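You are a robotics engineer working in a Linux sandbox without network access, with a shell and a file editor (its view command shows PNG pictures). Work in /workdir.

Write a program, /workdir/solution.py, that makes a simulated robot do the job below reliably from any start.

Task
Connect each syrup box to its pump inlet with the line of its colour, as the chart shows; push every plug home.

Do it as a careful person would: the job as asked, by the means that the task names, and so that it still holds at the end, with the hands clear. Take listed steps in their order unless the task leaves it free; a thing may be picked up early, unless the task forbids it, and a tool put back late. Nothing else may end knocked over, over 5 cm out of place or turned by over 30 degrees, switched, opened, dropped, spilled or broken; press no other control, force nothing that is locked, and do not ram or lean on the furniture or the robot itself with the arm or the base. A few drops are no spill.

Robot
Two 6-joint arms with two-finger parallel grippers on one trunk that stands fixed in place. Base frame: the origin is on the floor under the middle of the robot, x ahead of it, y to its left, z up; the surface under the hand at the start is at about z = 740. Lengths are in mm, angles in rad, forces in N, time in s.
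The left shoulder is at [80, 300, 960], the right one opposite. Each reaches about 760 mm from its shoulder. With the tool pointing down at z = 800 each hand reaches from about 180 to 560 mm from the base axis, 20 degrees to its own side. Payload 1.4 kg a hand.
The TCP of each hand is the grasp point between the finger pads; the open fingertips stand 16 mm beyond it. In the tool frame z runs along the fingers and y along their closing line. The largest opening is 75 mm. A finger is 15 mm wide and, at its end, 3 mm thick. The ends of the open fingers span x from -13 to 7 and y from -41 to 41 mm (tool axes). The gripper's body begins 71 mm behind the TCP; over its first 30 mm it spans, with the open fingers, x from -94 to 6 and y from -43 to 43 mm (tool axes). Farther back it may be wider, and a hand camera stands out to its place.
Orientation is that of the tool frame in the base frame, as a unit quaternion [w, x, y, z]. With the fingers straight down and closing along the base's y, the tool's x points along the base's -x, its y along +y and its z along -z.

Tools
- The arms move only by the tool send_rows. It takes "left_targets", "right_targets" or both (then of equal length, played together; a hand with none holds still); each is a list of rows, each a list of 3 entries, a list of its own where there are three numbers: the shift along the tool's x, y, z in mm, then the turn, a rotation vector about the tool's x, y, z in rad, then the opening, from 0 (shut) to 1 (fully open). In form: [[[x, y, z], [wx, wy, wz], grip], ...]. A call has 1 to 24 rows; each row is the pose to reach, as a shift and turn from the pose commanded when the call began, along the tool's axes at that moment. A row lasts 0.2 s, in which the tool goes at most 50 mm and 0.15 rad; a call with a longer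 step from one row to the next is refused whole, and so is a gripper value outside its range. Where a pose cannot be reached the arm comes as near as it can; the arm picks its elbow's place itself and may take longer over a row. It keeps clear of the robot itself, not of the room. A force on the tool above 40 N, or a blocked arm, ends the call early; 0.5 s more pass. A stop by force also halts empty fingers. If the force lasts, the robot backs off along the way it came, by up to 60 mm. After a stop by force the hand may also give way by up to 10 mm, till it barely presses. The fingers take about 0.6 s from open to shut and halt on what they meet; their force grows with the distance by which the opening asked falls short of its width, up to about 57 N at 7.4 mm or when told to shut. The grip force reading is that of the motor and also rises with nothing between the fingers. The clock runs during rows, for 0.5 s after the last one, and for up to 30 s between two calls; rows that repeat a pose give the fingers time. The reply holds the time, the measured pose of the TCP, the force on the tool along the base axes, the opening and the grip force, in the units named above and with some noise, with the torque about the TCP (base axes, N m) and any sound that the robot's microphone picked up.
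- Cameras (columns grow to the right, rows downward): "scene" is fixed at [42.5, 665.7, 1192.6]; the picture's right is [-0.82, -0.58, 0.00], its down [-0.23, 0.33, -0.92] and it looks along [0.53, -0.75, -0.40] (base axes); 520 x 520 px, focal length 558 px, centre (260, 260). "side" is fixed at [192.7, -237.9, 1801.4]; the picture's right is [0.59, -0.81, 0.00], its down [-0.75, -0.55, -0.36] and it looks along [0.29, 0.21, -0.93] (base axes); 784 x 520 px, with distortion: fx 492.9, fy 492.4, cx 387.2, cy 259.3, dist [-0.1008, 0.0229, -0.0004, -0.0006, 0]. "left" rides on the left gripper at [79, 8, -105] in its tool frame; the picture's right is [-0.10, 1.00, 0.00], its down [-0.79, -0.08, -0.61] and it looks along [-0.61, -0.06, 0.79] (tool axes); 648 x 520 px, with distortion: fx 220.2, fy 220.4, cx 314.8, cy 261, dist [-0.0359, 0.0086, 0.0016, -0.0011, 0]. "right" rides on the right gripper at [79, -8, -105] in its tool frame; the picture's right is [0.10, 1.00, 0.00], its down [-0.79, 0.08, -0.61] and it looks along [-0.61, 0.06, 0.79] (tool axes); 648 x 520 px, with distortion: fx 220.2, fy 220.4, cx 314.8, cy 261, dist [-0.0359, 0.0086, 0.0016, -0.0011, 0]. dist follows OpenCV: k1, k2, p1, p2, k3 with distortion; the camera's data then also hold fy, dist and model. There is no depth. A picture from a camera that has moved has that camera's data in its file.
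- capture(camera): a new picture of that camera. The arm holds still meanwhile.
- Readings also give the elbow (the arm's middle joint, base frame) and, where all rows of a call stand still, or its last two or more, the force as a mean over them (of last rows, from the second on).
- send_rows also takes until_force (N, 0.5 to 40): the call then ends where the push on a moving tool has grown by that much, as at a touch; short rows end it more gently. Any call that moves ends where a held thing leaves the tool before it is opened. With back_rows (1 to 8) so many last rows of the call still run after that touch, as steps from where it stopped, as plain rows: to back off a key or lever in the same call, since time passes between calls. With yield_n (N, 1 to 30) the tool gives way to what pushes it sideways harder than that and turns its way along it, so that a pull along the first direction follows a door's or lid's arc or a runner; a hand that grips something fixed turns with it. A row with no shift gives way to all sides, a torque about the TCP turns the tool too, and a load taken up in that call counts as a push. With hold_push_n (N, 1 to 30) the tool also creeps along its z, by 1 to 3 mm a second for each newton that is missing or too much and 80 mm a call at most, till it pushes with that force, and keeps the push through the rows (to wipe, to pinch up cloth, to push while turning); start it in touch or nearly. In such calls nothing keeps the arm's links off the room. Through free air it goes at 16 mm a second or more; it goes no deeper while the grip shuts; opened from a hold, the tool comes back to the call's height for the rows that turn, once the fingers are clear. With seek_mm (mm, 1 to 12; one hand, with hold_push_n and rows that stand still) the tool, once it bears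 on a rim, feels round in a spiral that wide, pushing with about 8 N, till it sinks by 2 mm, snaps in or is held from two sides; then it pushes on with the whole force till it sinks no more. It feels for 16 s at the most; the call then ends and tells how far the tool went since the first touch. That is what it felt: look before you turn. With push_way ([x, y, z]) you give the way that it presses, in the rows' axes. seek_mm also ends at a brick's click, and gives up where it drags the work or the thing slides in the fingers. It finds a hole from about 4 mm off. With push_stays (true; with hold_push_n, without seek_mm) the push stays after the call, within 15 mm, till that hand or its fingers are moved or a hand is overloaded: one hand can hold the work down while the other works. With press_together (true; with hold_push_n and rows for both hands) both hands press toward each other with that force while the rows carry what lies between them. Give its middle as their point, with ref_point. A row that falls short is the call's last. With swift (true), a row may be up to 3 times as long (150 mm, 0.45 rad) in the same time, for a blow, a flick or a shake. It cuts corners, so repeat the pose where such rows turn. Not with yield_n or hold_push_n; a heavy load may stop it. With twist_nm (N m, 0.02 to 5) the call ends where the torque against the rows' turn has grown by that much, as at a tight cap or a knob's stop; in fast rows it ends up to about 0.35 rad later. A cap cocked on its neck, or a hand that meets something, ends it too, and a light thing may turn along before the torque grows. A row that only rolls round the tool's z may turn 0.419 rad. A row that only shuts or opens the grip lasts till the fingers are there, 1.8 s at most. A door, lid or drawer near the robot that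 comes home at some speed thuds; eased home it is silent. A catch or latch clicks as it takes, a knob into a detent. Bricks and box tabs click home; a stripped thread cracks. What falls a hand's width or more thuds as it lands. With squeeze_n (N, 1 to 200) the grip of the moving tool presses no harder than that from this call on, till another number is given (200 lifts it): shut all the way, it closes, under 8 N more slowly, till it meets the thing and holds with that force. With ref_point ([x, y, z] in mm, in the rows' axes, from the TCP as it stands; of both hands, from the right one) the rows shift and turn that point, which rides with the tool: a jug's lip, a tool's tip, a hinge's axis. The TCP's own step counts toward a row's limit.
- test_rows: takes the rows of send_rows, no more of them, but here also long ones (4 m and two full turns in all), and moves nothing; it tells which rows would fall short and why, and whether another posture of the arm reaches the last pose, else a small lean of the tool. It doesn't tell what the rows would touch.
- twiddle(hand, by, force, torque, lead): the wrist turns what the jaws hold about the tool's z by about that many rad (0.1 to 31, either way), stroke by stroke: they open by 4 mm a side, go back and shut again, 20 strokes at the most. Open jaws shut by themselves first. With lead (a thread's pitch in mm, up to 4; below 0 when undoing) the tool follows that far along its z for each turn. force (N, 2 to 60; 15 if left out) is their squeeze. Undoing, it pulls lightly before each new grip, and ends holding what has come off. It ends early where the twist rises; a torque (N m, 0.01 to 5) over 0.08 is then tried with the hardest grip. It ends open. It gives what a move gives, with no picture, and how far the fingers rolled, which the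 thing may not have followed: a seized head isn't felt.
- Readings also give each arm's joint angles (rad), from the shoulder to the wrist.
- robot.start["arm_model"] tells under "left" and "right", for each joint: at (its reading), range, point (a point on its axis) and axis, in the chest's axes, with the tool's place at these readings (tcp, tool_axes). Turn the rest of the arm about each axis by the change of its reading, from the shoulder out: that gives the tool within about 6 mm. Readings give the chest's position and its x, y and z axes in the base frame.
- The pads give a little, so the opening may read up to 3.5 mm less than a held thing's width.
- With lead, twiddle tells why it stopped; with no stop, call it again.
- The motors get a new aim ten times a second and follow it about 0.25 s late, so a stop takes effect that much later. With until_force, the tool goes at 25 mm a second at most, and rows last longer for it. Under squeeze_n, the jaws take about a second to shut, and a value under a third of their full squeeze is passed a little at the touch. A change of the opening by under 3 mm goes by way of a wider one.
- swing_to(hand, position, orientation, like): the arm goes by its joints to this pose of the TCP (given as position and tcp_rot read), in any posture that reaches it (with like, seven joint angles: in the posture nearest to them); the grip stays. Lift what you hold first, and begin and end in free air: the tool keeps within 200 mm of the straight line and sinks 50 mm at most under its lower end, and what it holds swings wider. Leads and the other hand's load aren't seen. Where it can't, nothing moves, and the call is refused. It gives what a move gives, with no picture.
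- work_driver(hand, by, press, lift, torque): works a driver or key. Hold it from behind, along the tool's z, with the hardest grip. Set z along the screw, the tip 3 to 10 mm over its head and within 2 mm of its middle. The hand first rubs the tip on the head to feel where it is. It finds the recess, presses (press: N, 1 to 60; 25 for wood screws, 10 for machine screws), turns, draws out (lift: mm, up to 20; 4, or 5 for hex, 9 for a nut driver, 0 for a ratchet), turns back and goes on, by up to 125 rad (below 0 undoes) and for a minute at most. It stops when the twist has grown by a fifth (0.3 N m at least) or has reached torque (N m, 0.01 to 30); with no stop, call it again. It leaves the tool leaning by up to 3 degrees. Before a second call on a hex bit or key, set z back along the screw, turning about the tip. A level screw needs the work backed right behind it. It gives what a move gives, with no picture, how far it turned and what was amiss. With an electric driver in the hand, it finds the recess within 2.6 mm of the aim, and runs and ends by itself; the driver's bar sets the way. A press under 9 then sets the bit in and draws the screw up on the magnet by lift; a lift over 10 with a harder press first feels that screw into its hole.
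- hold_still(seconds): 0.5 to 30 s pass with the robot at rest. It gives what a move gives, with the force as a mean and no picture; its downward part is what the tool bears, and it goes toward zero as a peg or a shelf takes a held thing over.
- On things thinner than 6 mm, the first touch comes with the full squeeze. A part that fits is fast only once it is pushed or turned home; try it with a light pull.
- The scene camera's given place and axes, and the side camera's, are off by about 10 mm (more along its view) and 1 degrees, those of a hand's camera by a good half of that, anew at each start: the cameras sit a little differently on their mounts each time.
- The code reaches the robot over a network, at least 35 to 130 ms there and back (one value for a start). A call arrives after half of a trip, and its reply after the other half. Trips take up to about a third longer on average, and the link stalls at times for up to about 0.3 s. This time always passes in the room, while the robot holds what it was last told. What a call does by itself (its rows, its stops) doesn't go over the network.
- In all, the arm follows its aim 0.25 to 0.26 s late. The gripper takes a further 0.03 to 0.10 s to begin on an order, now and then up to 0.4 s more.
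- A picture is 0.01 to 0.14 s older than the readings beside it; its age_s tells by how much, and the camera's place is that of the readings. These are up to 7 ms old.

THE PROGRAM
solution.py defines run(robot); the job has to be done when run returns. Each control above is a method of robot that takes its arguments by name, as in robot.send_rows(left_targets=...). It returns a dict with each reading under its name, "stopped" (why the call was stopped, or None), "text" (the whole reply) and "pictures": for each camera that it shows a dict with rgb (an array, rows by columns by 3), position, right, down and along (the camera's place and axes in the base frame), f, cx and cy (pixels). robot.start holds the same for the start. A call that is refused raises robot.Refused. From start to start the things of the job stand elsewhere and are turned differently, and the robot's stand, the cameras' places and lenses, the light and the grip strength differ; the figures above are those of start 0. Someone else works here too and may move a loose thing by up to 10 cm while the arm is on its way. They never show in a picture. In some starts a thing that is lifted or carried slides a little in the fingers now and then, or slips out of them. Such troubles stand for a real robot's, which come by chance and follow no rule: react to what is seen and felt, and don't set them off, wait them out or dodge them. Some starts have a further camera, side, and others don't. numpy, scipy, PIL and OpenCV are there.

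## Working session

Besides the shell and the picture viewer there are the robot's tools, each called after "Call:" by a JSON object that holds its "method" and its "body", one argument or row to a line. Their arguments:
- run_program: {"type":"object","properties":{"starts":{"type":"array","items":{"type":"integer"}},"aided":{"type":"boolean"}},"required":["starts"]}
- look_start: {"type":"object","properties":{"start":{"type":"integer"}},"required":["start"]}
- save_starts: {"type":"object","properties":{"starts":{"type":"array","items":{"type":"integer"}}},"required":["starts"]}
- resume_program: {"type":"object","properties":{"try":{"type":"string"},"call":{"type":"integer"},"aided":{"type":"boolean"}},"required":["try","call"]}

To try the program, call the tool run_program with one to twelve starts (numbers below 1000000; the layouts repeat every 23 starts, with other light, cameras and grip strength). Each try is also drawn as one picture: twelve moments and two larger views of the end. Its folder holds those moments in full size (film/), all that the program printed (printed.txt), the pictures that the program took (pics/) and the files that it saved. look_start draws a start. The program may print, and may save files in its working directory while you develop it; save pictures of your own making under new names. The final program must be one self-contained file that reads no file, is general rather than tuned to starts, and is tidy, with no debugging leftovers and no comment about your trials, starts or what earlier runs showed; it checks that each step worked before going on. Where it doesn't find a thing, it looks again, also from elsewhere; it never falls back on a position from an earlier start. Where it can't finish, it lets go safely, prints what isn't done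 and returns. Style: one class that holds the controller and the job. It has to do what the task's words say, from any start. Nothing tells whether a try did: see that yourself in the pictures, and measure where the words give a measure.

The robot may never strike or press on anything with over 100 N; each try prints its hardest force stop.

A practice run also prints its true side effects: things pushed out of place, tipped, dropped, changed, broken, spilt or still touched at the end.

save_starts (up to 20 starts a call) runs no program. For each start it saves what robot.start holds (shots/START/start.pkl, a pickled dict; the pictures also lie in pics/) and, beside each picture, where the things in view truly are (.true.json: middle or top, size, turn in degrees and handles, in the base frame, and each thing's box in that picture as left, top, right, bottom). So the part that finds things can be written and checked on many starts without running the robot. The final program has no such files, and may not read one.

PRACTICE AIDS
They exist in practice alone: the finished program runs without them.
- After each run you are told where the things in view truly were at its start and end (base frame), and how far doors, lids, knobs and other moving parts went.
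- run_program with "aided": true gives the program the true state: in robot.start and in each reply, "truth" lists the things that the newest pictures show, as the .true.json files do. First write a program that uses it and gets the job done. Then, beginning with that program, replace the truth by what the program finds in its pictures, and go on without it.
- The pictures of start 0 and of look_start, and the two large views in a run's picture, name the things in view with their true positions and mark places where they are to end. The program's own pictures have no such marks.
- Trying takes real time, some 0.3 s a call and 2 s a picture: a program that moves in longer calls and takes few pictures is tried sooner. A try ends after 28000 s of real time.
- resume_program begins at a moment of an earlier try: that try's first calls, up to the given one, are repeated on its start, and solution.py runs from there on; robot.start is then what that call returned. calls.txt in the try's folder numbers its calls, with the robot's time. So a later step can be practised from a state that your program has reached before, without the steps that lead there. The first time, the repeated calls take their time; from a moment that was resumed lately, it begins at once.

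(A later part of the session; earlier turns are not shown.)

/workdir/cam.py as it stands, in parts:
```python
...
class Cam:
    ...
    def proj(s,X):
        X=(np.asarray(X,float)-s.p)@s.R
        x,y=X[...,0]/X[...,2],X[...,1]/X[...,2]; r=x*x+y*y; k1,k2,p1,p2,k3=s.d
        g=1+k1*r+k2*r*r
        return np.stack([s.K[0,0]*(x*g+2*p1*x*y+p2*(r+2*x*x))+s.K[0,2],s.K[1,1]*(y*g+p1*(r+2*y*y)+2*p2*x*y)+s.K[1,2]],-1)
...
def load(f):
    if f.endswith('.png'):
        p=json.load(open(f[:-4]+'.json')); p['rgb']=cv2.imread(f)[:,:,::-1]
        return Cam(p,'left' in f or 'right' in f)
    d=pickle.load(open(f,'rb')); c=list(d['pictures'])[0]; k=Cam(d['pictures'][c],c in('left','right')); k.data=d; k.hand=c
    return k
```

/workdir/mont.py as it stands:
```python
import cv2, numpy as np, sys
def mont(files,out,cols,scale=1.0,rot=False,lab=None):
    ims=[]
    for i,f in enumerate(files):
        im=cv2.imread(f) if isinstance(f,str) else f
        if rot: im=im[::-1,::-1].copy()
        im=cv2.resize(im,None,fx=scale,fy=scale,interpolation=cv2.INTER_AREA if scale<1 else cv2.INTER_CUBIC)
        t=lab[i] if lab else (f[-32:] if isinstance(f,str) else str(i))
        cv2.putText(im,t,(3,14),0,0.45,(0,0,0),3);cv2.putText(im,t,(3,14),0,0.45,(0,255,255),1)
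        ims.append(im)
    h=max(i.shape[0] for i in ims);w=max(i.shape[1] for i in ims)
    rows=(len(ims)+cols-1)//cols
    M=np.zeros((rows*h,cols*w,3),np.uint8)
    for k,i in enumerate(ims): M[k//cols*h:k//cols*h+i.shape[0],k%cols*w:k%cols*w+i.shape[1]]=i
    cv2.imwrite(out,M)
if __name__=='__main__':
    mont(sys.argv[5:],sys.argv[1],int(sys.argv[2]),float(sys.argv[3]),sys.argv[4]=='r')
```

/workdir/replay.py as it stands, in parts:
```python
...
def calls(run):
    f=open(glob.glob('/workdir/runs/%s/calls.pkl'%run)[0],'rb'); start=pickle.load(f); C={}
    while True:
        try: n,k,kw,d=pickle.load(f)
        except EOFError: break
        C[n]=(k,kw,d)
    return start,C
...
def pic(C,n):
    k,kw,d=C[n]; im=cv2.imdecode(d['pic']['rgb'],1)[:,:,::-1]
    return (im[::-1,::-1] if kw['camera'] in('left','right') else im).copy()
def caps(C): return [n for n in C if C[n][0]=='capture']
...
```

```bash
cd /workdir; cat runs/004*/log.txt | cut -c1-420
```

```text
rest [ 1.35  1.78 -1.57  1.79  0.02 -0.65]
rest [0. 0. 0. 0. 0. 0.]
mount True [-11.14   5.18  10.5    0.    -0.01  -0.01]
{'yellow'}
mount True [ 4.48 -3.4   2.65 -0.   -0.01 -0.  ]
{'orange', 'blue', 'yellow', 'green'}
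8 {'yellow', 'red'} [ -0.01   0.13  -0.19   1.27  -0.7   -0.16  -0.08 -11.15   5.16  10.48   0.24  -0.42  -0.8 ] [ 0.3  -0.21 -0.08  0.18 -0.21 -0.67]
10 {'yellow', 'red'} [  0.01   0.43  -0.2    1.13  -0.67  -0.19   0.37 -11.13   5.16  10.5    0.24  -0.43  -0.8 ] [-0.36  0.28  0.51  0.11  0.9   0.5 ]
12 {'blue', 'yellow', 'red'} [ -0.11   0.31  -0.35   1.35  -0.76  -0.49  -0.21 -11.16   5.24  10.51   0.26  -0.42  -0.77] [-0.2   0.4   0.48  1.67  0.48 -2.07]
15 {'orange', 'blue', 'yellow', 'green'} [ 0.16  0.1   0.02  0.33  1.79  2.2   0.02  4.61 -3.33  2.75 -0.11 -0.76 -0.02] [-0.01  0.59  1.05  2.21 -2.32  0.13]
17 {'orange', 'blue', 'green'} [ 0.18 -0.14  0.31  0.14  1.83  2.31  0.14  4.52 -3.55  2.74 -0.16 -0.72 -0.09] [-0.84  0.    0.02 -2.72  0.11 -2.05]
19 {'blue', 'green', 'orange', 'yellow', 'red'} [ 0.24 -0.13 -0.06  0.28  1.75  2.33 -0.85  4.51 -3.47  2.86 -0.13 -0.73 -0.08] [ 3.21  1.92  0.75 -2.11 -3.02  1.42]
[[ 522.01  289.61    0.83]
 [ 542.65  160.18    0.17]
 [ 545.59 -234.16    0.57]
 [ 546.27 -359.4     0.39]
 [ 547.35 -484.98    0.85]
 [   0.      0.      0.  ]]
(0, 0, 0)
  #21 err [-2.16  1.01 -1.34] [ 2.2 -1.6  6.9 -1.5  8.9 -5.4] [ -8.2  15.6   7.1 -20.5  11.1 -12.6]
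  #22 err [-3.66 -0.59 -2.34] [ 1.  -1.1  6.2  6.7 -1.3  3.8] [ -9.2  16.7 -20.2  15.3 -18.7  14.2]
  #23 err [2.14 1.81 1.56] [-3.8  0.4 -5.5 -0.1  3.9  3.2] [ -5.4  16.2 -14.7 -20.4   7.2 -15.9]
  #24 err [ 3.64 -1.39  1.26] [ 4.1  5.4 -6.7 -8.4  1.3 -0.9] [  1.9  11.3  13.8 -12.  -20.  -15. ]
  #25 err [ 1.34 -0.19  0.16] [-0.9  3.6 -4.7  0.1 -2.8  0.2] [ -4.5 -17.6  20.   15.2 -17.2  14. ]
  #26 err [-0.86  0.31 -1.34] [-1.1  2.5  1.9 -0.8 -0.5  1.3] [  3.1 -20.1  18.1  16.2   7.7  12.9]
  #27 err [-1.36 -0.49 -1.14] [ 2.5  1.4 -0.5  6.4  1.5 -2.2] [  2.1 -21.5 -14.2   8.8   5.7 -12.8]
(30, 0, -20)
  #28 err [-1.13 -0.02 -0.27] [-0.1 -2.   3.   1.2 -0.6  0.2] [ -4.4  18.2 -17.2 -21.5 -16.6 -12.7]
  #29 err [ 0.77 -0.12  0.83] [-1.  -1.2 -0.6 -1.8 -2.9  0.1] [ -3.5  19.4 -16.6 -19.7 -14.3 -12.6]
  #30 err [ 0.57 -0.22  0.13] [ 0.4  0.9 -1.  -1.6 -0.1  0.5] [  1.7  18.5 -16.2  10.4   7.8 -13. ]
  #31 err [-1.63 -0.32 -0.67] [ 1.8 -1.9  4.7  0.1  1.8 -0.9] [  0.3 -19.6  13.4  11.7   5.9 -11.6]
  #32 err [-0.03 -0.02 -0.17] [-1.2  0.5  0.1 -0.4 -2.4  1.9] [ -3.2  18.  -16.7  12.2 -14.2  12.1]
(31, 2, -21)
  #33 err [ 0.87 -1.84  1.23] [ 6.2 -1.6 -3.7  3.8  4.   0.5] [ -9.4  19.6 -13.  -23.5 -18.3 -13.3]
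  #34 err [1.17 0.56 0.43] [ -2.    0.4   2.8 -11.3  -1.    0.5] [ -9.   19.2  10.6 -13.7 -18.8 -13.3]
  #35 err [-0.63 -0.24 -0.77] [ 1.5  0.8  3.2 -3.8  2.3  0.8] [  0.2  18.8 -16.3  15.5   5.5 -13.6]
  #36 err [-0.23  0.56  0.33] [-3.1 -2.2  2.5 -2.1 -4.5 -1.3] [ -5.9 -17.4 -20.3  17.6 -14.4 -11.9]
  #37 err [1.07 0.06 0.53] [-0.5  1.8 -7.4  7.7 -0.3  1.8] [  0.7  17.4 -12.9   9.9   5.8  10.3]
  #38 err [ 1.17 -1.24  1.13] [ 4.4 -0.1 -6.8  7.2  3.5  1. ] [ -4.2 -17.3  17.3 -20.9   2.  -13. ]
  #39 err [-1.03  0.36 -0.47] [-1.4 -1.4  4.8 -3.2 -1.5 -0.7] [ -4.5 -16.   12.5 -17.7 -12.9 -12.3]
(31, 0, -19)
  #40 err [-2.03  0.49 -2.97] [-1.8  4.7  7.2 -7.3 -2.5 -2.9] [  2.5 -22.  -20.1  17.2   8.3  13.1]
  #41 err [ 1.27 -0.01  0.23] [-2.2  2.6 -4.  -0.3 -4.2  3.7] [  4.7 -26.1 -17.7  17.5  12.5   9.5]
  #42 err [-0.73  0.19  1.13] [-0.7 -5.8  1.6  4.4 -0.2  1.6] [  6.9 -20.3  10.9  12.7  14.1 -13.9]
  #43 err [-0.03 -0.71  0.93] [ 2.9 -2.9 -1.4  4.7  2.7 -0.1] [  3.3  20.3 -16.3 -22.4  11.3 -13.7]
  #44 err [2.07 0.19 1.63] [-0.7 -1.3  0.2 -9.4  0.1  1.2] [ -3.7  21.7  10.7 -14.5 -13.  -15.1]
  #45 err [-1.93 -1.01 -1.77] [ 1.7  0.8  7.3 -5.3 -3.4 -3.4] [  5.2  20.9   3.6  22.8  -9.5 -10.4]
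  #46 err [-3.53  1.39 -1.77] [-2.2 -1.8  3.  12.5  2.9  1.3] [ -1.6 -18.5 -19.3  10.4  11.3   8.2]
(33, 1, -19)
  #47 err [ 1.48 -0.12  1.94] [-0.  -2.3 -6.8  7.4 -0.5  0.2] [ -1.5  23.2 -12.4 -21.9 -12.5 -10.6]
  #48 err [ 0.98 -0.82  0.84] [ 2.3 -1.   1.1 -6.2  1.2  1.8] [ -3.8  24.2   9.6 -15.7 -14.1 -12.2]
  #49 err [-0.42 -0.52 -1.66] [ 1.3  5.1 -1.3  0.8  0.2  1.4] [ -2.8  19.1 -11.2   9.5 -12.7 -11.9]
  #50 err [-0.32 -0.42 -0.46] [-1.4  1.  -0.9  2.4 -6.6 -3. ] [ -1.5 -19.6  10.4 -18.1  -5.8  -8.9]
  #51 err [-0.12 -0.62 -0.36] [ 0.6  0.8  0.7 -1.4 -2.   1.4] [  4.6 -20.4   9.7 -18.2  13.3   6.8]
  #52 err [-0.02 -1.62 -0.26] [ 3.5  0.9  0.  -0.8 -1.5 -0.2] [  1.8 -22.8 -11.2  10.3  14.8  -8.8]
  #53 err [-0.92  0.28 -0.66] [-0.1  0.4 -0.2  4.4  1.2 -0.4] [ -1.4 -24.7 -11.    5.9  13.6  -8.5]
  #55 err [-0.17 -1.16 -0.87] [ -2.4  -0.6   0.2  -5.5 -12.2 -17.4] [  7.1  19.7 -11.4  11.4  25.8  24.2]
  #56 err [0.03 0.14 1.03] [ 2.7 -0.9 -0.3  4.6  6.7 12.6] [  4.4  20.  -10.9   6.8  19.1  11.5]
  #57 err [1.13 0.74 0.63] [-0.   0.5 -1.8  0.7  5.9  9.9] [ -1.3  19.2  -9.4 -18.9 -18.5 -18.6]
  #58 err [ 1.03 -0.26 -0.77] [ -0.5  -0.5   3.1 -10.1  -0.5  -5.9] [ -0.8  20.2   6.7  -8.1 -18.  -12.8]
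  #59 err [ 0.33  0.04 -1.07] [-1.7  0.8  1.9 -5.8 -3.2 -2.8] [  0.4  18.9 -13.3  12.6 -15.3  14.3]
  #60 err [-0.77 -0.26  1.13] [ 0.6 -2.1 -1.4  6.2 -1.5  0.3] [  3.8 -22.6 -12.    6.4  20.6  14. ]
  #61 err [ 1.93 -1.26 -1.47] [  1.9   1.2   3.3 -14.2   0.3   1.9] [ 2.5 18.   3.4 -4.7 20.3 12.4]
62 80 {'yellow', 'red'} {'colour': 'green', 'centre': array([442.47, 275.96, 746.5 ]), 'axis': array([ 0.01,  1.  , -0.03]), 'fit': np.float64(0.8958333333333334)} [-3.17  0.16 -2.01 -6.09 -1.71  2.77]
  #63 err [-1.47  0.68  0.78] [-1.3 -1.  -1.3  9.4 -1.5 -0.2] [ -0.1  19.    4.7 -14.1  21.8 -12.5]
  #64 err [ 1.33 -0.62  0.18] [ 1.4  1.8 -3.9 -0.8  2.   0.7] [  2.4  17.2   8.5 -13.3  19.8 -13.5]
  #65 err [-0.87  0.58 -0.62] [-1.8 -2.   5.7 -4.7 -2.  -3.7] [  1.7 -20.6   4.3  11.1 -15.9  -8.8]
  #66 err [-1.87  0.08 -1.32] [ 2.   1.7  4.7 -0.4  2.2 -1.4] [  0.3  15.5 -16.7  13.   17.6  15.4]
  #67 err [ 3.53 -1.12  3.08] [  0.5  -1.9 -12.    5.6   0.3   5.2] [  1.2 -18.7  -4.7   7.  -16.2  10.2]
  #68 err [ 4.43 -1.42  1.78] [ -0.1   0.3 -11.1  -2.4  -1.2   2.7] [  1.8  15.2  15.4 -10.9 -14.8 -11.5]
  #69 err [-1.97  0.88 -1.32] [-1.2  1.7  3.9  1.2 -0.9 -1.7] [ 2.9 13.8 11.6 11.9 18.5 -9.8]
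70 30 {'red'} {'colour': 'green', 'centre': array([442.63, 280.45, 745.25]), 'axis': array([0.02, 1.  , 0.04]), 'fit': np.float64(0.5625)} [-0.22 -0.08 -1.63 -6.63  0.27  0.23]
  #71 err [-0.18 -3.52  1.61] [ 9.2 -1.2 -5.  10.5 -0.3  8.2] [ -8.   16.4  16.6 -21.4  20.3 -18. ]
  #72 err [ 0.72 -0.82  0.01] [ 1.1 -2.1  2.7 -6.9 -1.  -2.2] [ -9.1  18.5  13.9 -14.5  21.  -15.8]
  #73 err [0.22 0.08 0.31] [ 0.1 -1.5  1.5 -1.9  1.2  0.1] [-9.2 21.5 -6.2 13.8 19.2 10.1]
74 12 {'red'} {'colour': 'green', 'centre': array([443.22, 280.34, 746.39]), 'axis': array([0.06, 1.  , 0.08]), 'fit': np.float64(0.3333333333333333)} [ 2.48  0.29 -2.11 -4.09  0.51 -1.23]
  #75 err [-0.84  1.11 -0.61] [-3.1 -0.2  3.  -1.7 -1.9 -3.3] [ -6.1  21.8  10.9 -12.8  21.1 -12.5]
4 [442.04 276.44 743.01] [-1.1, 0.1, 1.3]
  #76 err [ 2.26 -0.99  0.69] [  0.4  -3.5   1.4 -10.3  -1.2  -1.6] [-0.  25.  -7.6 -4.2 20.4 11.7]
2 [445.39 274.3  742.25] [-2.3, 1.5, 1.5]
  #77 err [ 0.56 -0.59  0.78] [ 0.7 -1.8 -1.1  0.5 -0.9 -0.6] [-0.4 23.3 -5.8 13.3 20.1 10.7]
0 [443.53 274.75 740.39] [-1.5, 0.3, 2.7]
  #78 err [1.46 0.31 2.57] [-1.2 -6.5 -0.6  1.2  1.4  2.4] [ -8.   28.   14.5 -15.7  17.8   7.7]
-2 [444.51 275.67 740.17] [1.0, -2.1, 5.5]
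16.6 56.8
[-1.74  0.65 13.74] [-0.81 -0.    0.58]
80 held [ 2.25 -0.01  7.64] [-0.74  0.    0.67] 0.5 {'red'} 16.6 [442.39 273.8  749.13] [ 0.05  1.   -0.04] [{'name': 'green plug', 'centre': [446.0, 275.0, 749.0], 'size': [18.0, 18.0, 58.0], 'yaw': 1.0, 'tilt': 90, 'foot_top_z': [739.0, 760.0]}, {'name': 'green plug', 'centre': [512.0, -319.0, 749.0], 'size': [18.0, 18.0, 58.0], 'yaw': -174.0, 'tilt': 90, 'foot_top_z': [739.0, 759.0]}]
  #81 err [-4.99  0.88 -4.67] [ 1.9  8.8  9.   2.4  1.6 -1. ] [ -1.5 -27.4 -15.2  11.4 -17.8 -14.7]
82 held [-1.4  -0.93 12.97] [-0.82  0.01  0.57] 0.3076923076923077 {'red'} 16.6 [439.16 280.8  790.23] [0.04 0.99 0.1 ] [{'name': 'green plug', 'centre': [442.0, 277.0, 792.0], 'size': [18.0, 18.0, 58.0], 'yaw': 3.0, 'tilt': 91, 'foot_top_z': [781.0, 802.0]}, {'name': 'green plug', 'centre': [510.0, -316.0, 749.0], 'size': [18.0, 18.0, 58.0], 'yaw': -179.0, 'tilt': 90, 'foot_top_z': [737.0, 761.0]}]
  #83 err [-3.47  0.28 -4.67] [ 1.3  9.3  4.7  0.6  7.3 13.1] [-10.5 -27.9   9.2 -15.  -23.6 -28.8]
84 held [ 2.35 -1.22 15.96] [-0.57 -0.    0.82] 0.5428571428571428 {'yellow', 'red'} 16.6 [441.05 288.59 781.32] [ 0.96  0.   -0.29] [{'name': 'green plug', 'centre': [441.0, 290.0, 788.0], 'size': [18.0, 18.0, 58.0], 'yaw': -93.0, 'tilt': 89, 'foot_top_z': [778.0, 799.0]}, {'name': 'green plug', 'centre': [507.0, -245.0, 749.0], 'size': [18.0, 18.0, 58.0], 'yaw': -170.0, 'tilt': 90, 'foot_top_z': [737.0, 761.0]}]
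```

```bash
cd /workdir; python3 -c "
from replay import *
start,C=calls('004*')
print(caps(C))
a=[pic(C,n) for n in (5,6,85)]+[cv2.resize(pic(C,n)[200:373,230:446],None,fx=3,fy=3,interpolation=cv2.INTER_CUBIC) for n in (74,80,84)]
mont(a,'tmp/a.jpg',3)
"
```

```text
[5, 6, 8, 10, 12, 15, 17, 19, 62, 70, 74, 80, 82, 84, 85]
```

View /workdir/tmp/a.jpg

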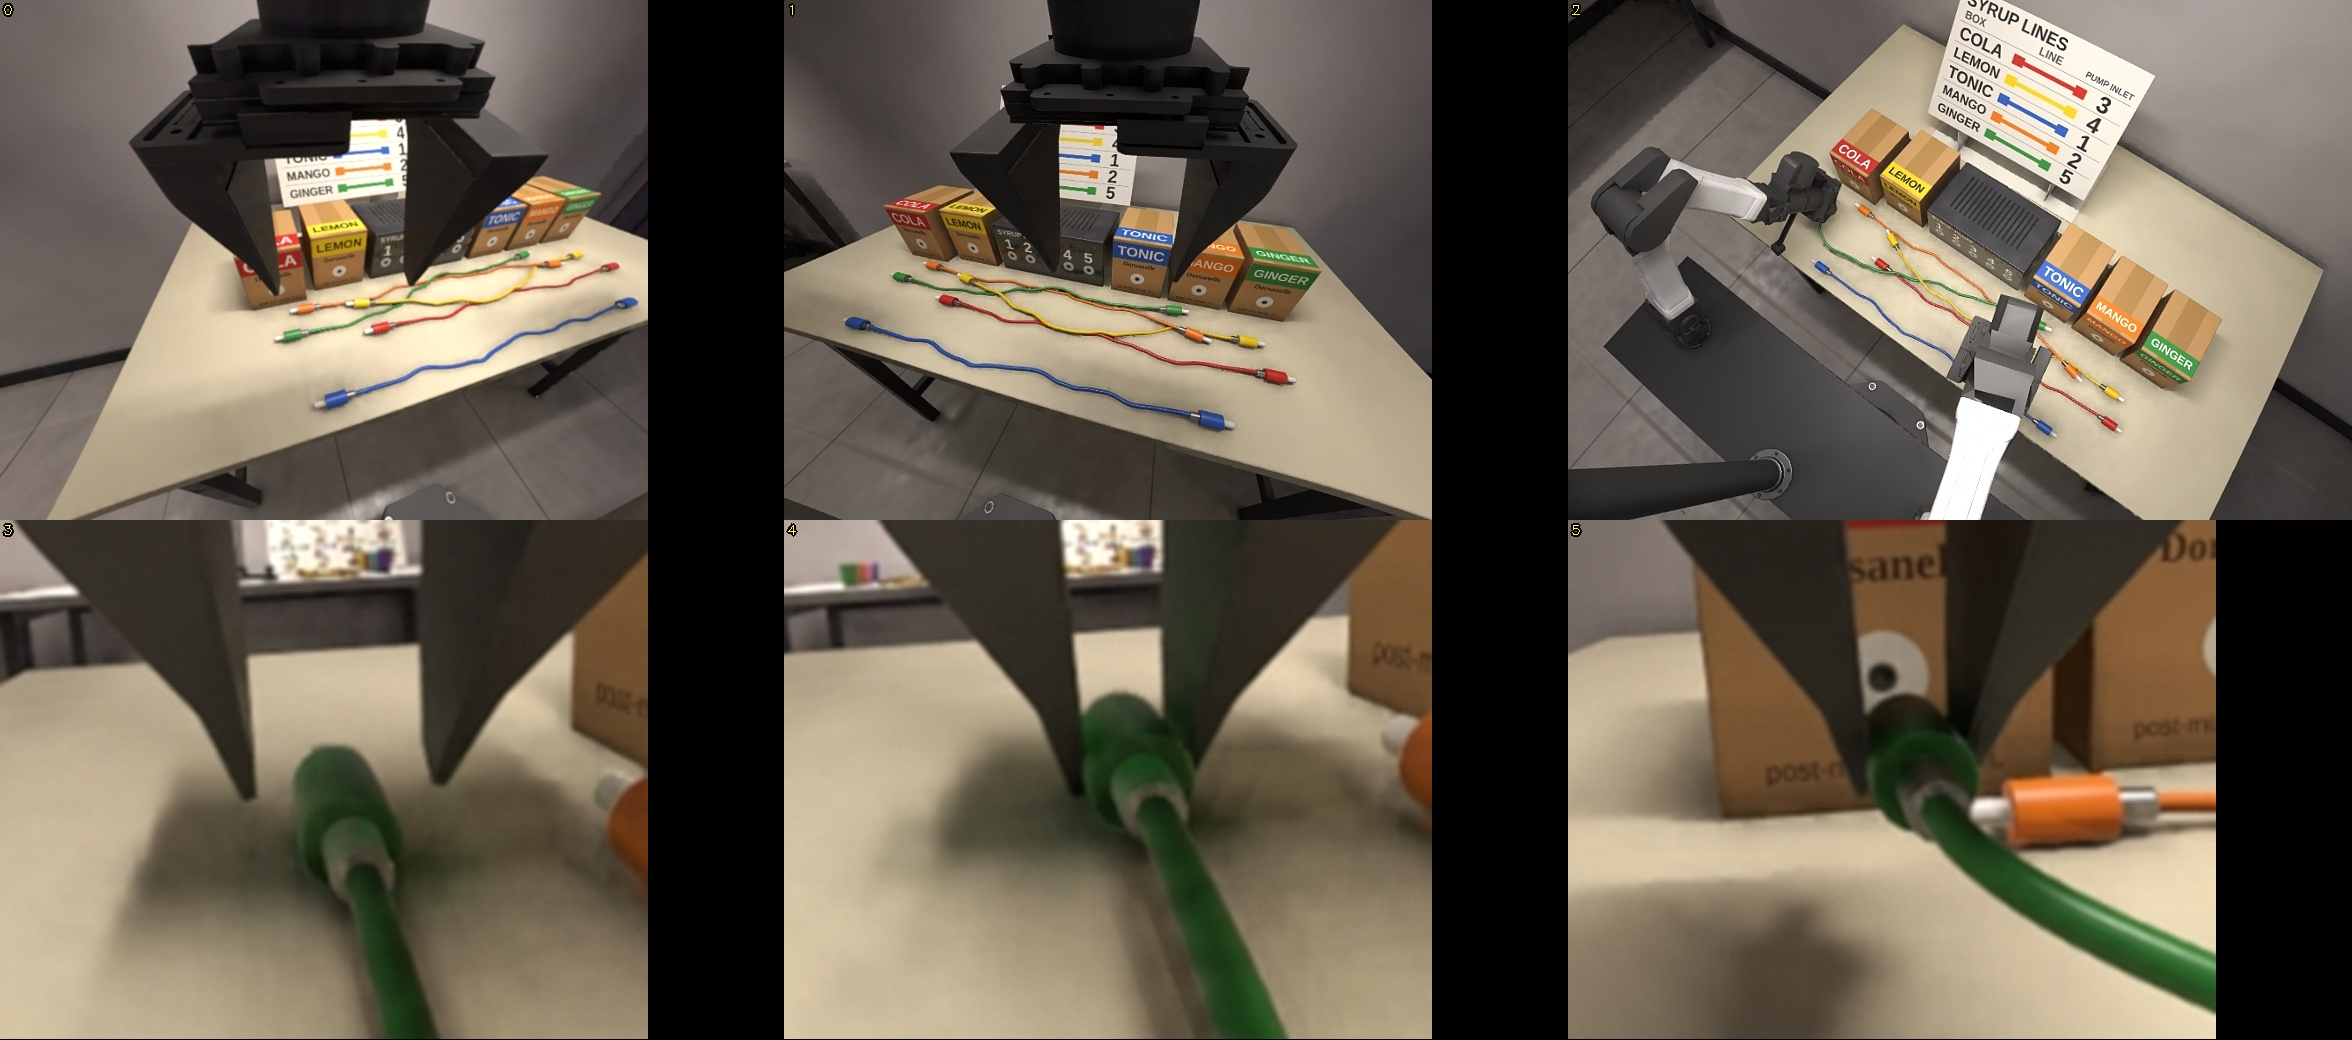

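```bash
cd /workdir; cat > t_plug.py <<'E'
from vis import *
from mont import mont
out,poses=pickle.load(open('tmp/kin0.pkl','rb'))
ims=[]
for i,o in enumerate(out):
    c=load('runs/003_start0/cap%03d.pkl'%(9+i)); c.p=o['p0']+o['v'][:3]; c.R=Rot.from_rotvec(o['v'][3:]).as_matrix()@o['R0']
    for t in c.data['truth']:
        if 'plug' not in t['name']: continue
        C=np.array(t['centre']); d=C-c.p; a=np.array([0,np.sign(C[1]),0.])
        uv=c.proj(C)
        if np.linalg.norm(d)<190 and abs(d[1])<0.35*np.linalg.norm(d) and d@c.R[:,2]>30 and 320<uv[1]<490:
            w=np.cross(a,d); w/=np.linalg.norm(w); w*=np.sign(w[2])
            U,V=np.meshgrid(np.arange(-40,40,.125),np.arange(15,-15,-.125))
            im=cv2.remap(c.rgb[:,:,::-1],c.proj(C+U[...,None]*a+V[...,None]*w).astype('f4'),None,cv2.INTER_CUBIC)
            im[-12:,::40]=(0,0,255); im[-25:,320]=(255,0,0); im[::40,:12]=(0,0,255)
            ims.append(im); print(i,t['name'],C,d)
mont(ims[:6],'tmp/a.jpg',2)
E
python3 t_plug.py
```

```text
9 red plug [417. 124. 749.] [ 108.83  -48.27 -113.54]
13 green plug [445. 275. 749.] [ 117.94  -34.85 -126.45]
15 blue plug [328. 231. 749.] [  71.59   44.66 -117.47]
17 blue plug [328. 231. 749.] [  57.62   34.16 -138.41]
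19 red plug [417. 124. 749.] [  95.36  -39.2  -116.55]
27 blue plug [ 330. -373.  749.] [  63.7   -33.75 -112.57]
31 red plug [417. 124. 749.] [ 127.54   50.47 -109.95]
```

View /workdir/tmp/a.jpg

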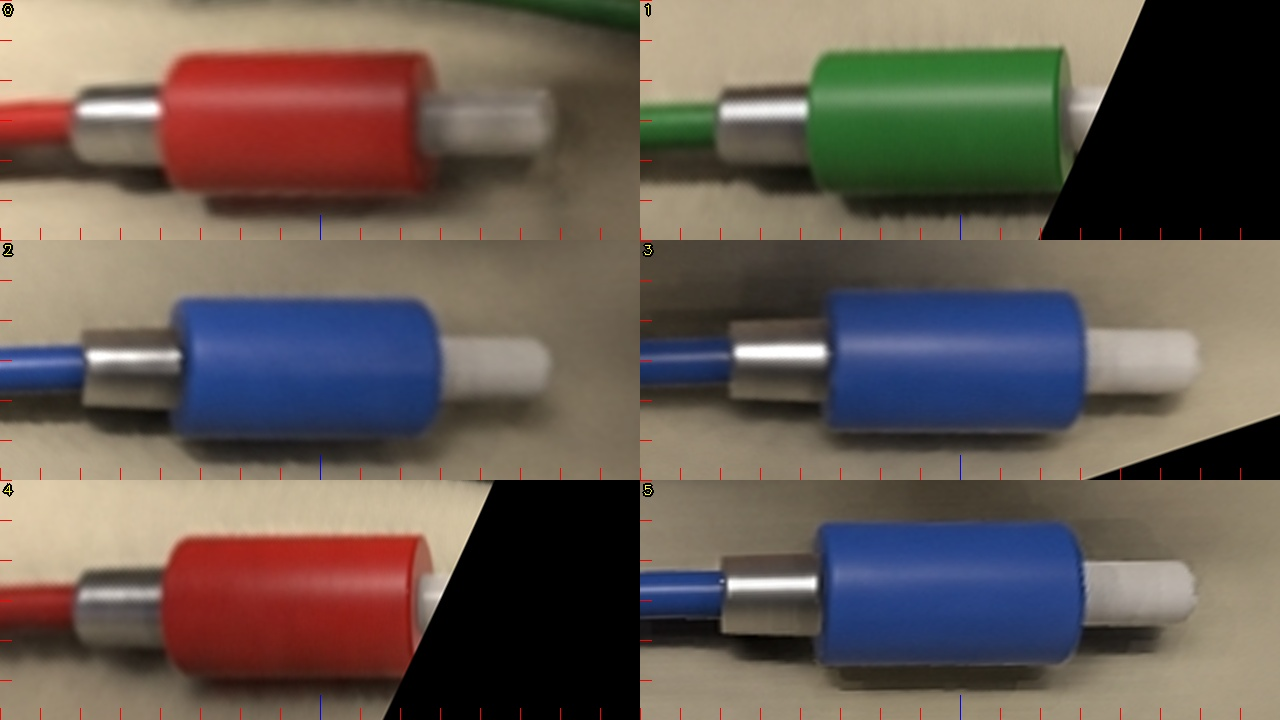

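```bash
cd /workdir && ls && wc -l parts/*.py dev.py e1.py replay.py && cat parts/0head.py parts/1motion.py
```

```text
__pycache__
base.py
cam.py
dev.py
e1.py
kin.py
mk.sh
mont.py
parts
pics
replay.py
runs
shots
solution.py
start0
t_dim.py
t_fing.py
t_kin.py
t_mod.py
t_plug.py
t_stiff.py
tmp
vis.py
   56 parts/0head.py
  195 parts/1motion.py
  332 parts/2vision.py
   62 parts/3plugs.py
   30 dev.py
   41 e1.py
   44 replay.py
  760 total
"""Connects each syrup box to its pump inlet with the line of its colour.

Lengths are in mm, angles in rad. A pose is a pair (position, rotation matrix).
"Read" poses are those that the motors report; all others are corrected by a
calibration that the hand cameras keep up against the fronts of boxes and pump.
"""
import itertools
from types import SimpleNamespace as Record

import cv2
import numpy as np
from scipy.optimize import linear_sum_assignment
from scipy.spatial.transform import Rotation

DEG = np.pi / 180
X, Y, Z = np.eye(3)
SIDES = {"left": 1, "right": -1}
JOINTS = [0, 1, 3, 4, 5, 6]
DEAD_BAND = np.array([0.006, 0.014, 0.014, 0.022, 0.020, 0.018])

# Hue, its tolerance and the least saturation of each line and label.
COLOURS = {"red": (3, 11, 0.5), "yellow": (48, 8, 0.55), "blue": (223, 18, 0.42),
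           "orange": (23, 6.5, 0.5), "green": (116, 28, 0.36)}
FRONTS = [*COLOURS, "pump"]

TABLE = 740.0
SOCKET_HEIGHT = 45.0
INLET_PITCH = 46.0
BOX_SIZE = np.array([150.0, 110.0, 135.0])
PUMP_SIZE = np.array([150.0, 250.0, 120.0])

# A plug, measured along its axis from the middle of its coloured barrel.
BARREL_RADIUS = 9.0
BARREL_END = 15.0
NOZZLE_END = 31.0
FERRULE_END = -27.0
LINE_LENGTH = 550.0

# The hand leans back by TILT to keep its body off the boxes; TIP is then its lowest point.
TILT = 40 * DEG
TIP = np.array([5.7, 0.0, 16.0])


class SyrupLines:
    def __init__(self, robot):
        self.robot = robot
        self.reading = dict(robot.start)
        self.arms = {name: self.make_arm(name, 13 * i) for i, name in enumerate(SIDES)}
        # The calibration holds, for each arm, joint offsets, shoulder sag and camera
        # mount, and then x, y and turn of each front.
        arm = [0.01, 0.02, 0.02, 0.04, 0.04, 0.06, 0.02, 7, 7, 7, 0.01, 0.01, 0.01]
        self.state = np.zeros(26 + 3 * len(FRONTS))
        self.spread = np.diag(np.square(2 * arm + [50, 50, 0.2] * len(FRONTS)))
        self.slots = {name: slice(26 + 3 * i, 29 + 3 * i) for i, name in enumerate(FRONTS)}
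        self.found = set()

    # ---------------------------------------------------------------- geometry

    @staticmethod
    def turn(vector):
        return cv2.Rodrigues(np.asarray(vector, float))[0]

    @staticmethod
    def turn_of(matrix):
        return Rotation.from_matrix(matrix).as_rotvec()

    @staticmethod
    def unit(vectors):
        return vectors / (np.linalg.norm(vectors, axis=-1, keepdims=True) + 1e-12)

    @staticmethod
    def level(heading):
        return np.array([np.cos(heading), np.sin(heading), 0.0])

    @staticmethod
    def heading_of(axis):
        return np.arctan2(axis[1], axis[0])

    def attitude(self, heading, tilt, lean=0.0):
        """Tool axes: fingers down, camera looking along heading, leaning back and aside."""
        return (self.turn(heading * Z) @ self.turn(lean * X) @ self.turn(-tilt * Y)
                @ np.diag([-1.0, 1.0, -1.0]))

    def make_arm(self, name, first):
        start = self.robot.start
        model = start["arm_model"][name]
        chest, axes = np.array(start["chest position"]), np.array(start["chest axes"])
        tool = Rotation.from_matrix((np.array(model["tool_axes"]) @ axes).T).as_matrix()
        picture = start["pictures"][name]
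        upright = np.c_[picture["right"], picture["down"], picture["along"]] * [-1, -1, 1]
        arm = Record(
            name=name, side=SIDES[name], slot=slice(first, first + 13),
            zero=np.array(model["at"])[JOINTS], limits=np.array(model["range"])[JOINTS].T,
            points=chest + np.array(model["point"])[JOINTS] @ axes,
            axes=self.unit(np.array(model["axis"])[JOINTS] @ axes),
            tool=(chest + np.array(model["tcp"]) @ axes, tool),
            lead=np.array([-DEAD_BAND, DEAD_BAND]), slack=np.zeros(6),
            opening=min(start[name + "_opening"], 75.0))
        arm.camera = ((picture["position"] - arm.tool[0]) @ tool,
                      Rotation.from_matrix(tool.T @ upright).as_matrix())
        arm.joints = self.inverse(arm, self.read_pose(arm), arm.zero)[0]
        arm.aim = arm.joints.copy()
        return arm

    def forward(self, arm, joints):
        """The tool's position and axes, and a point on and the direction of each joint axis."""
        turn, shift, points, axes = np.eye(3), np.zeros(3), [], []
        for point, axis, angle in zip(arm.points, arm.axes, joints - arm.zero):
            points.append(turn @ point + shift)
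            axes.append(turn @ axis)
            turn = turn @ self.turn(axis * angle)
            shift = points[-1] - turn @ point
        return turn @ arm.tool[0] + shift, turn @ arm.tool[1], np.array(points), np.array(axes)

    def inverse(self, arm, pose, joints=(0, 0.9, 1.6, 0.3, 1.57, 0)):
        """Joint angles for a pose, without regard to their ends, and whether they reach it."""
        joints = np.array(joints, float)
        for _ in range(30):
            position, turn, points, axes = self.forward(arm, joints)
            error = np.r_[(pose[0] - position) / 200, self.turn_of(pose[1] @ turn.T)]
            if error @ error < 1e-9:
                return joints, True
            rates = np.c_[np.cross(axes, position - points) / 200, axes]
            step = np.linalg.solve(rates @ rates.T + 1e-3 * np.eye(6), rates @ error)
            joints += step * min(1.0, 0.5 / np.abs(step).max())
        return joints, False

    def read_pose(self, arm):
        w, x, y, z = self.reading[arm.name + "_tcp_rot"]
        return (np.array(self.reading[arm.name + "_position"], float),
                Rotation.from_quat([x, y, z, w]).as_matrix())

    def reach_of(self, arm, joints):
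        """How far out the wrist is, from about -1 to 1: the shoulder sags with it."""
        points = self.forward(arm, joints)[2]
        return np.linalg.norm((points[3] - points[1])[:2]) / 200 - 1.5

    def offsets(self, arm, joints):
        """True joint angles less read ones."""
        own = self.state[arm.slot]
        return own[:6] + arm.slack + np.eye(6)[1] * own[6] * self.reach_of(arm, joints)

    def pose(self, arm):
        return self.forward(arm, arm.joints + self.offsets(arm, arm.joints))[:2]

    def joints_for(self, arm, pose, margin=0.0):
        """The joint readings at which the tool has this pose, or None if there are none."""
        joints, reached = self.inverse(arm, pose)
        joints -= self.offsets(arm, joints)
        low, high = arm.limits
        stretched = joints[2] < 0.35 + 2 * margin
        if not reached or stretched or min(*(joints - low), *(high - joints)) < 0.035 + margin:
            return None
        return joints

    # ------------------------------------------------------------------ motion

    def note(self, reply):
        self.reading.update(reply)
        for arm in self.arms.values():
            joints = np.array(self.reading[arm.name + "_joint angles"])[JOINTS]
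            arm.joints = self.inverse(arm, self.read_pose(arm), joints)[0]

    def send(self, arm, aims, **options):
        """Plays joint aims as rows, one each; False if the robot stopped on the way."""
        aims = np.clip(aims, arm.limits[0] + 0.004, arm.limits[1] - 0.004)
        for first in range(0, len(aims), 24):
            origin, axes = self.forward(arm, arm.aim)[:2]
            rows = []
            for aim in aims[first:first + 24]:
                position, turn = self.forward(arm, aim)[:2]
                rows.append([((position - origin) @ axes).tolist(),
                             self.turn_of(axes.T @ turn).tolist(), arm.opening / 75])
            self.note(self.robot.send_rows(**{arm.name + "_targets": rows}, **options))
            arm.aim = aim
            if self.reading["stopped"]:
                self.rest(arm)
                return False
        return True

    def rest(self, arm):
        """Commands the pose where the arm is, so that the commanded pose is known."""
        arm.aim = arm.joints.copy()
        try:
            self.note(self.robot.swing_to(
                hand=arm.name, position=self.reading[arm.name + "_position"],
                orientation=self.reading[arm.name + "_tcp_rot"],
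                like=self.reading[arm.name + "_joint angles"]))
        except self.robot.Refused:
            pass

    def steps(self, arm, start, goal, pace):
        """Joint aims from start to goal that move the tool by at most pace each."""
        probes = [self.forward(arm, joints) for joints in np.linspace(start, goal, 7)]
        count = max(max(np.linalg.norm(b[0] - a[0]) / pace,
                        np.linalg.norm(self.turn_of(a[1].T @ b[1])) / min(0.13, pace / 120))
                    for a, b in zip(probes, probes[1:]))
        return list(np.linspace(start, goal, int(6 * count) + 2)[1:])

    def drive(self, arm, way, pace=35.0):
        """Goes through joint readings, leading each joint by what its friction holds back."""
        aims, before = [arm.aim], arm.joints
        for previous, goal in zip([before, *way], way):
            change = goal - previous
            lead = np.where(change > 0, arm.lead[1], arm.lead[0])
            aim = np.where(np.abs(change) > 0.0007, goal + lead, aims[-1])
            aims += self.steps(arm, aims[-1], aim, pace)
        return self.send(arm, aims[1:] + aims[-1:])

    def settle(self, arm, goal, within, tries=6):
        """Corrects a free arm until it reads the goal, learning each joint's friction."""
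        target = self.forward(arm, goal)[0]
        for _ in range(tries):
            before = arm.joints
            if (np.linalg.norm(self.read_pose(arm)[0] - target) < within
                    and np.abs(goal - before).max() < 0.012 * within):
                break
            if not self.drive(arm, [goal], 10.0):
                return False
            self.learn_friction(arm, before, goal)
        return True

    @staticmethod
    def learn_friction(arm, before, goal):
        for j in np.flatnonzero(np.abs(goal - before) > 0.0007):
            way = 1 if goal[j] > before[j] else -1
            stuck = (arm.joints[j] - before[j]) * way < 0.0004
            missing = goal[j] - arm.joints[j]
            arm.lead[(way + 1) // 2, j] += missing + (0.0015 * way if stuck else 0)
        arm.lead = np.clip(arm.lead, np.outer([-1, 1], DEAD_BAND) - 0.025,
                           np.outer([-1, 1], DEAD_BAND) + 0.025)

    def move(self, arm, *poses, pace=35.0, within=None):
        """Goes through poses; False if one is out of reach or the arm was stopped."""
        way = [self.joints_for(arm, pose) for pose in poses]
        if any(joints is None for joints in way):
            return False
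        before = ([arm.joints] + way)[-2]
        if not self.drive(arm, way, pace):
            return False
        if within is None:
            return True
        self.learn_friction(arm, before, way[-1])
        return self.settle(arm, way[-1], within)

    def grip(self, arm, opening):
        """Sets the fingers' opening and gives the one that they reach."""
        arm.opening = opening
        self.send(arm, [arm.aim] * 2)
        return self.reading[arm.name + "_opening"]
```

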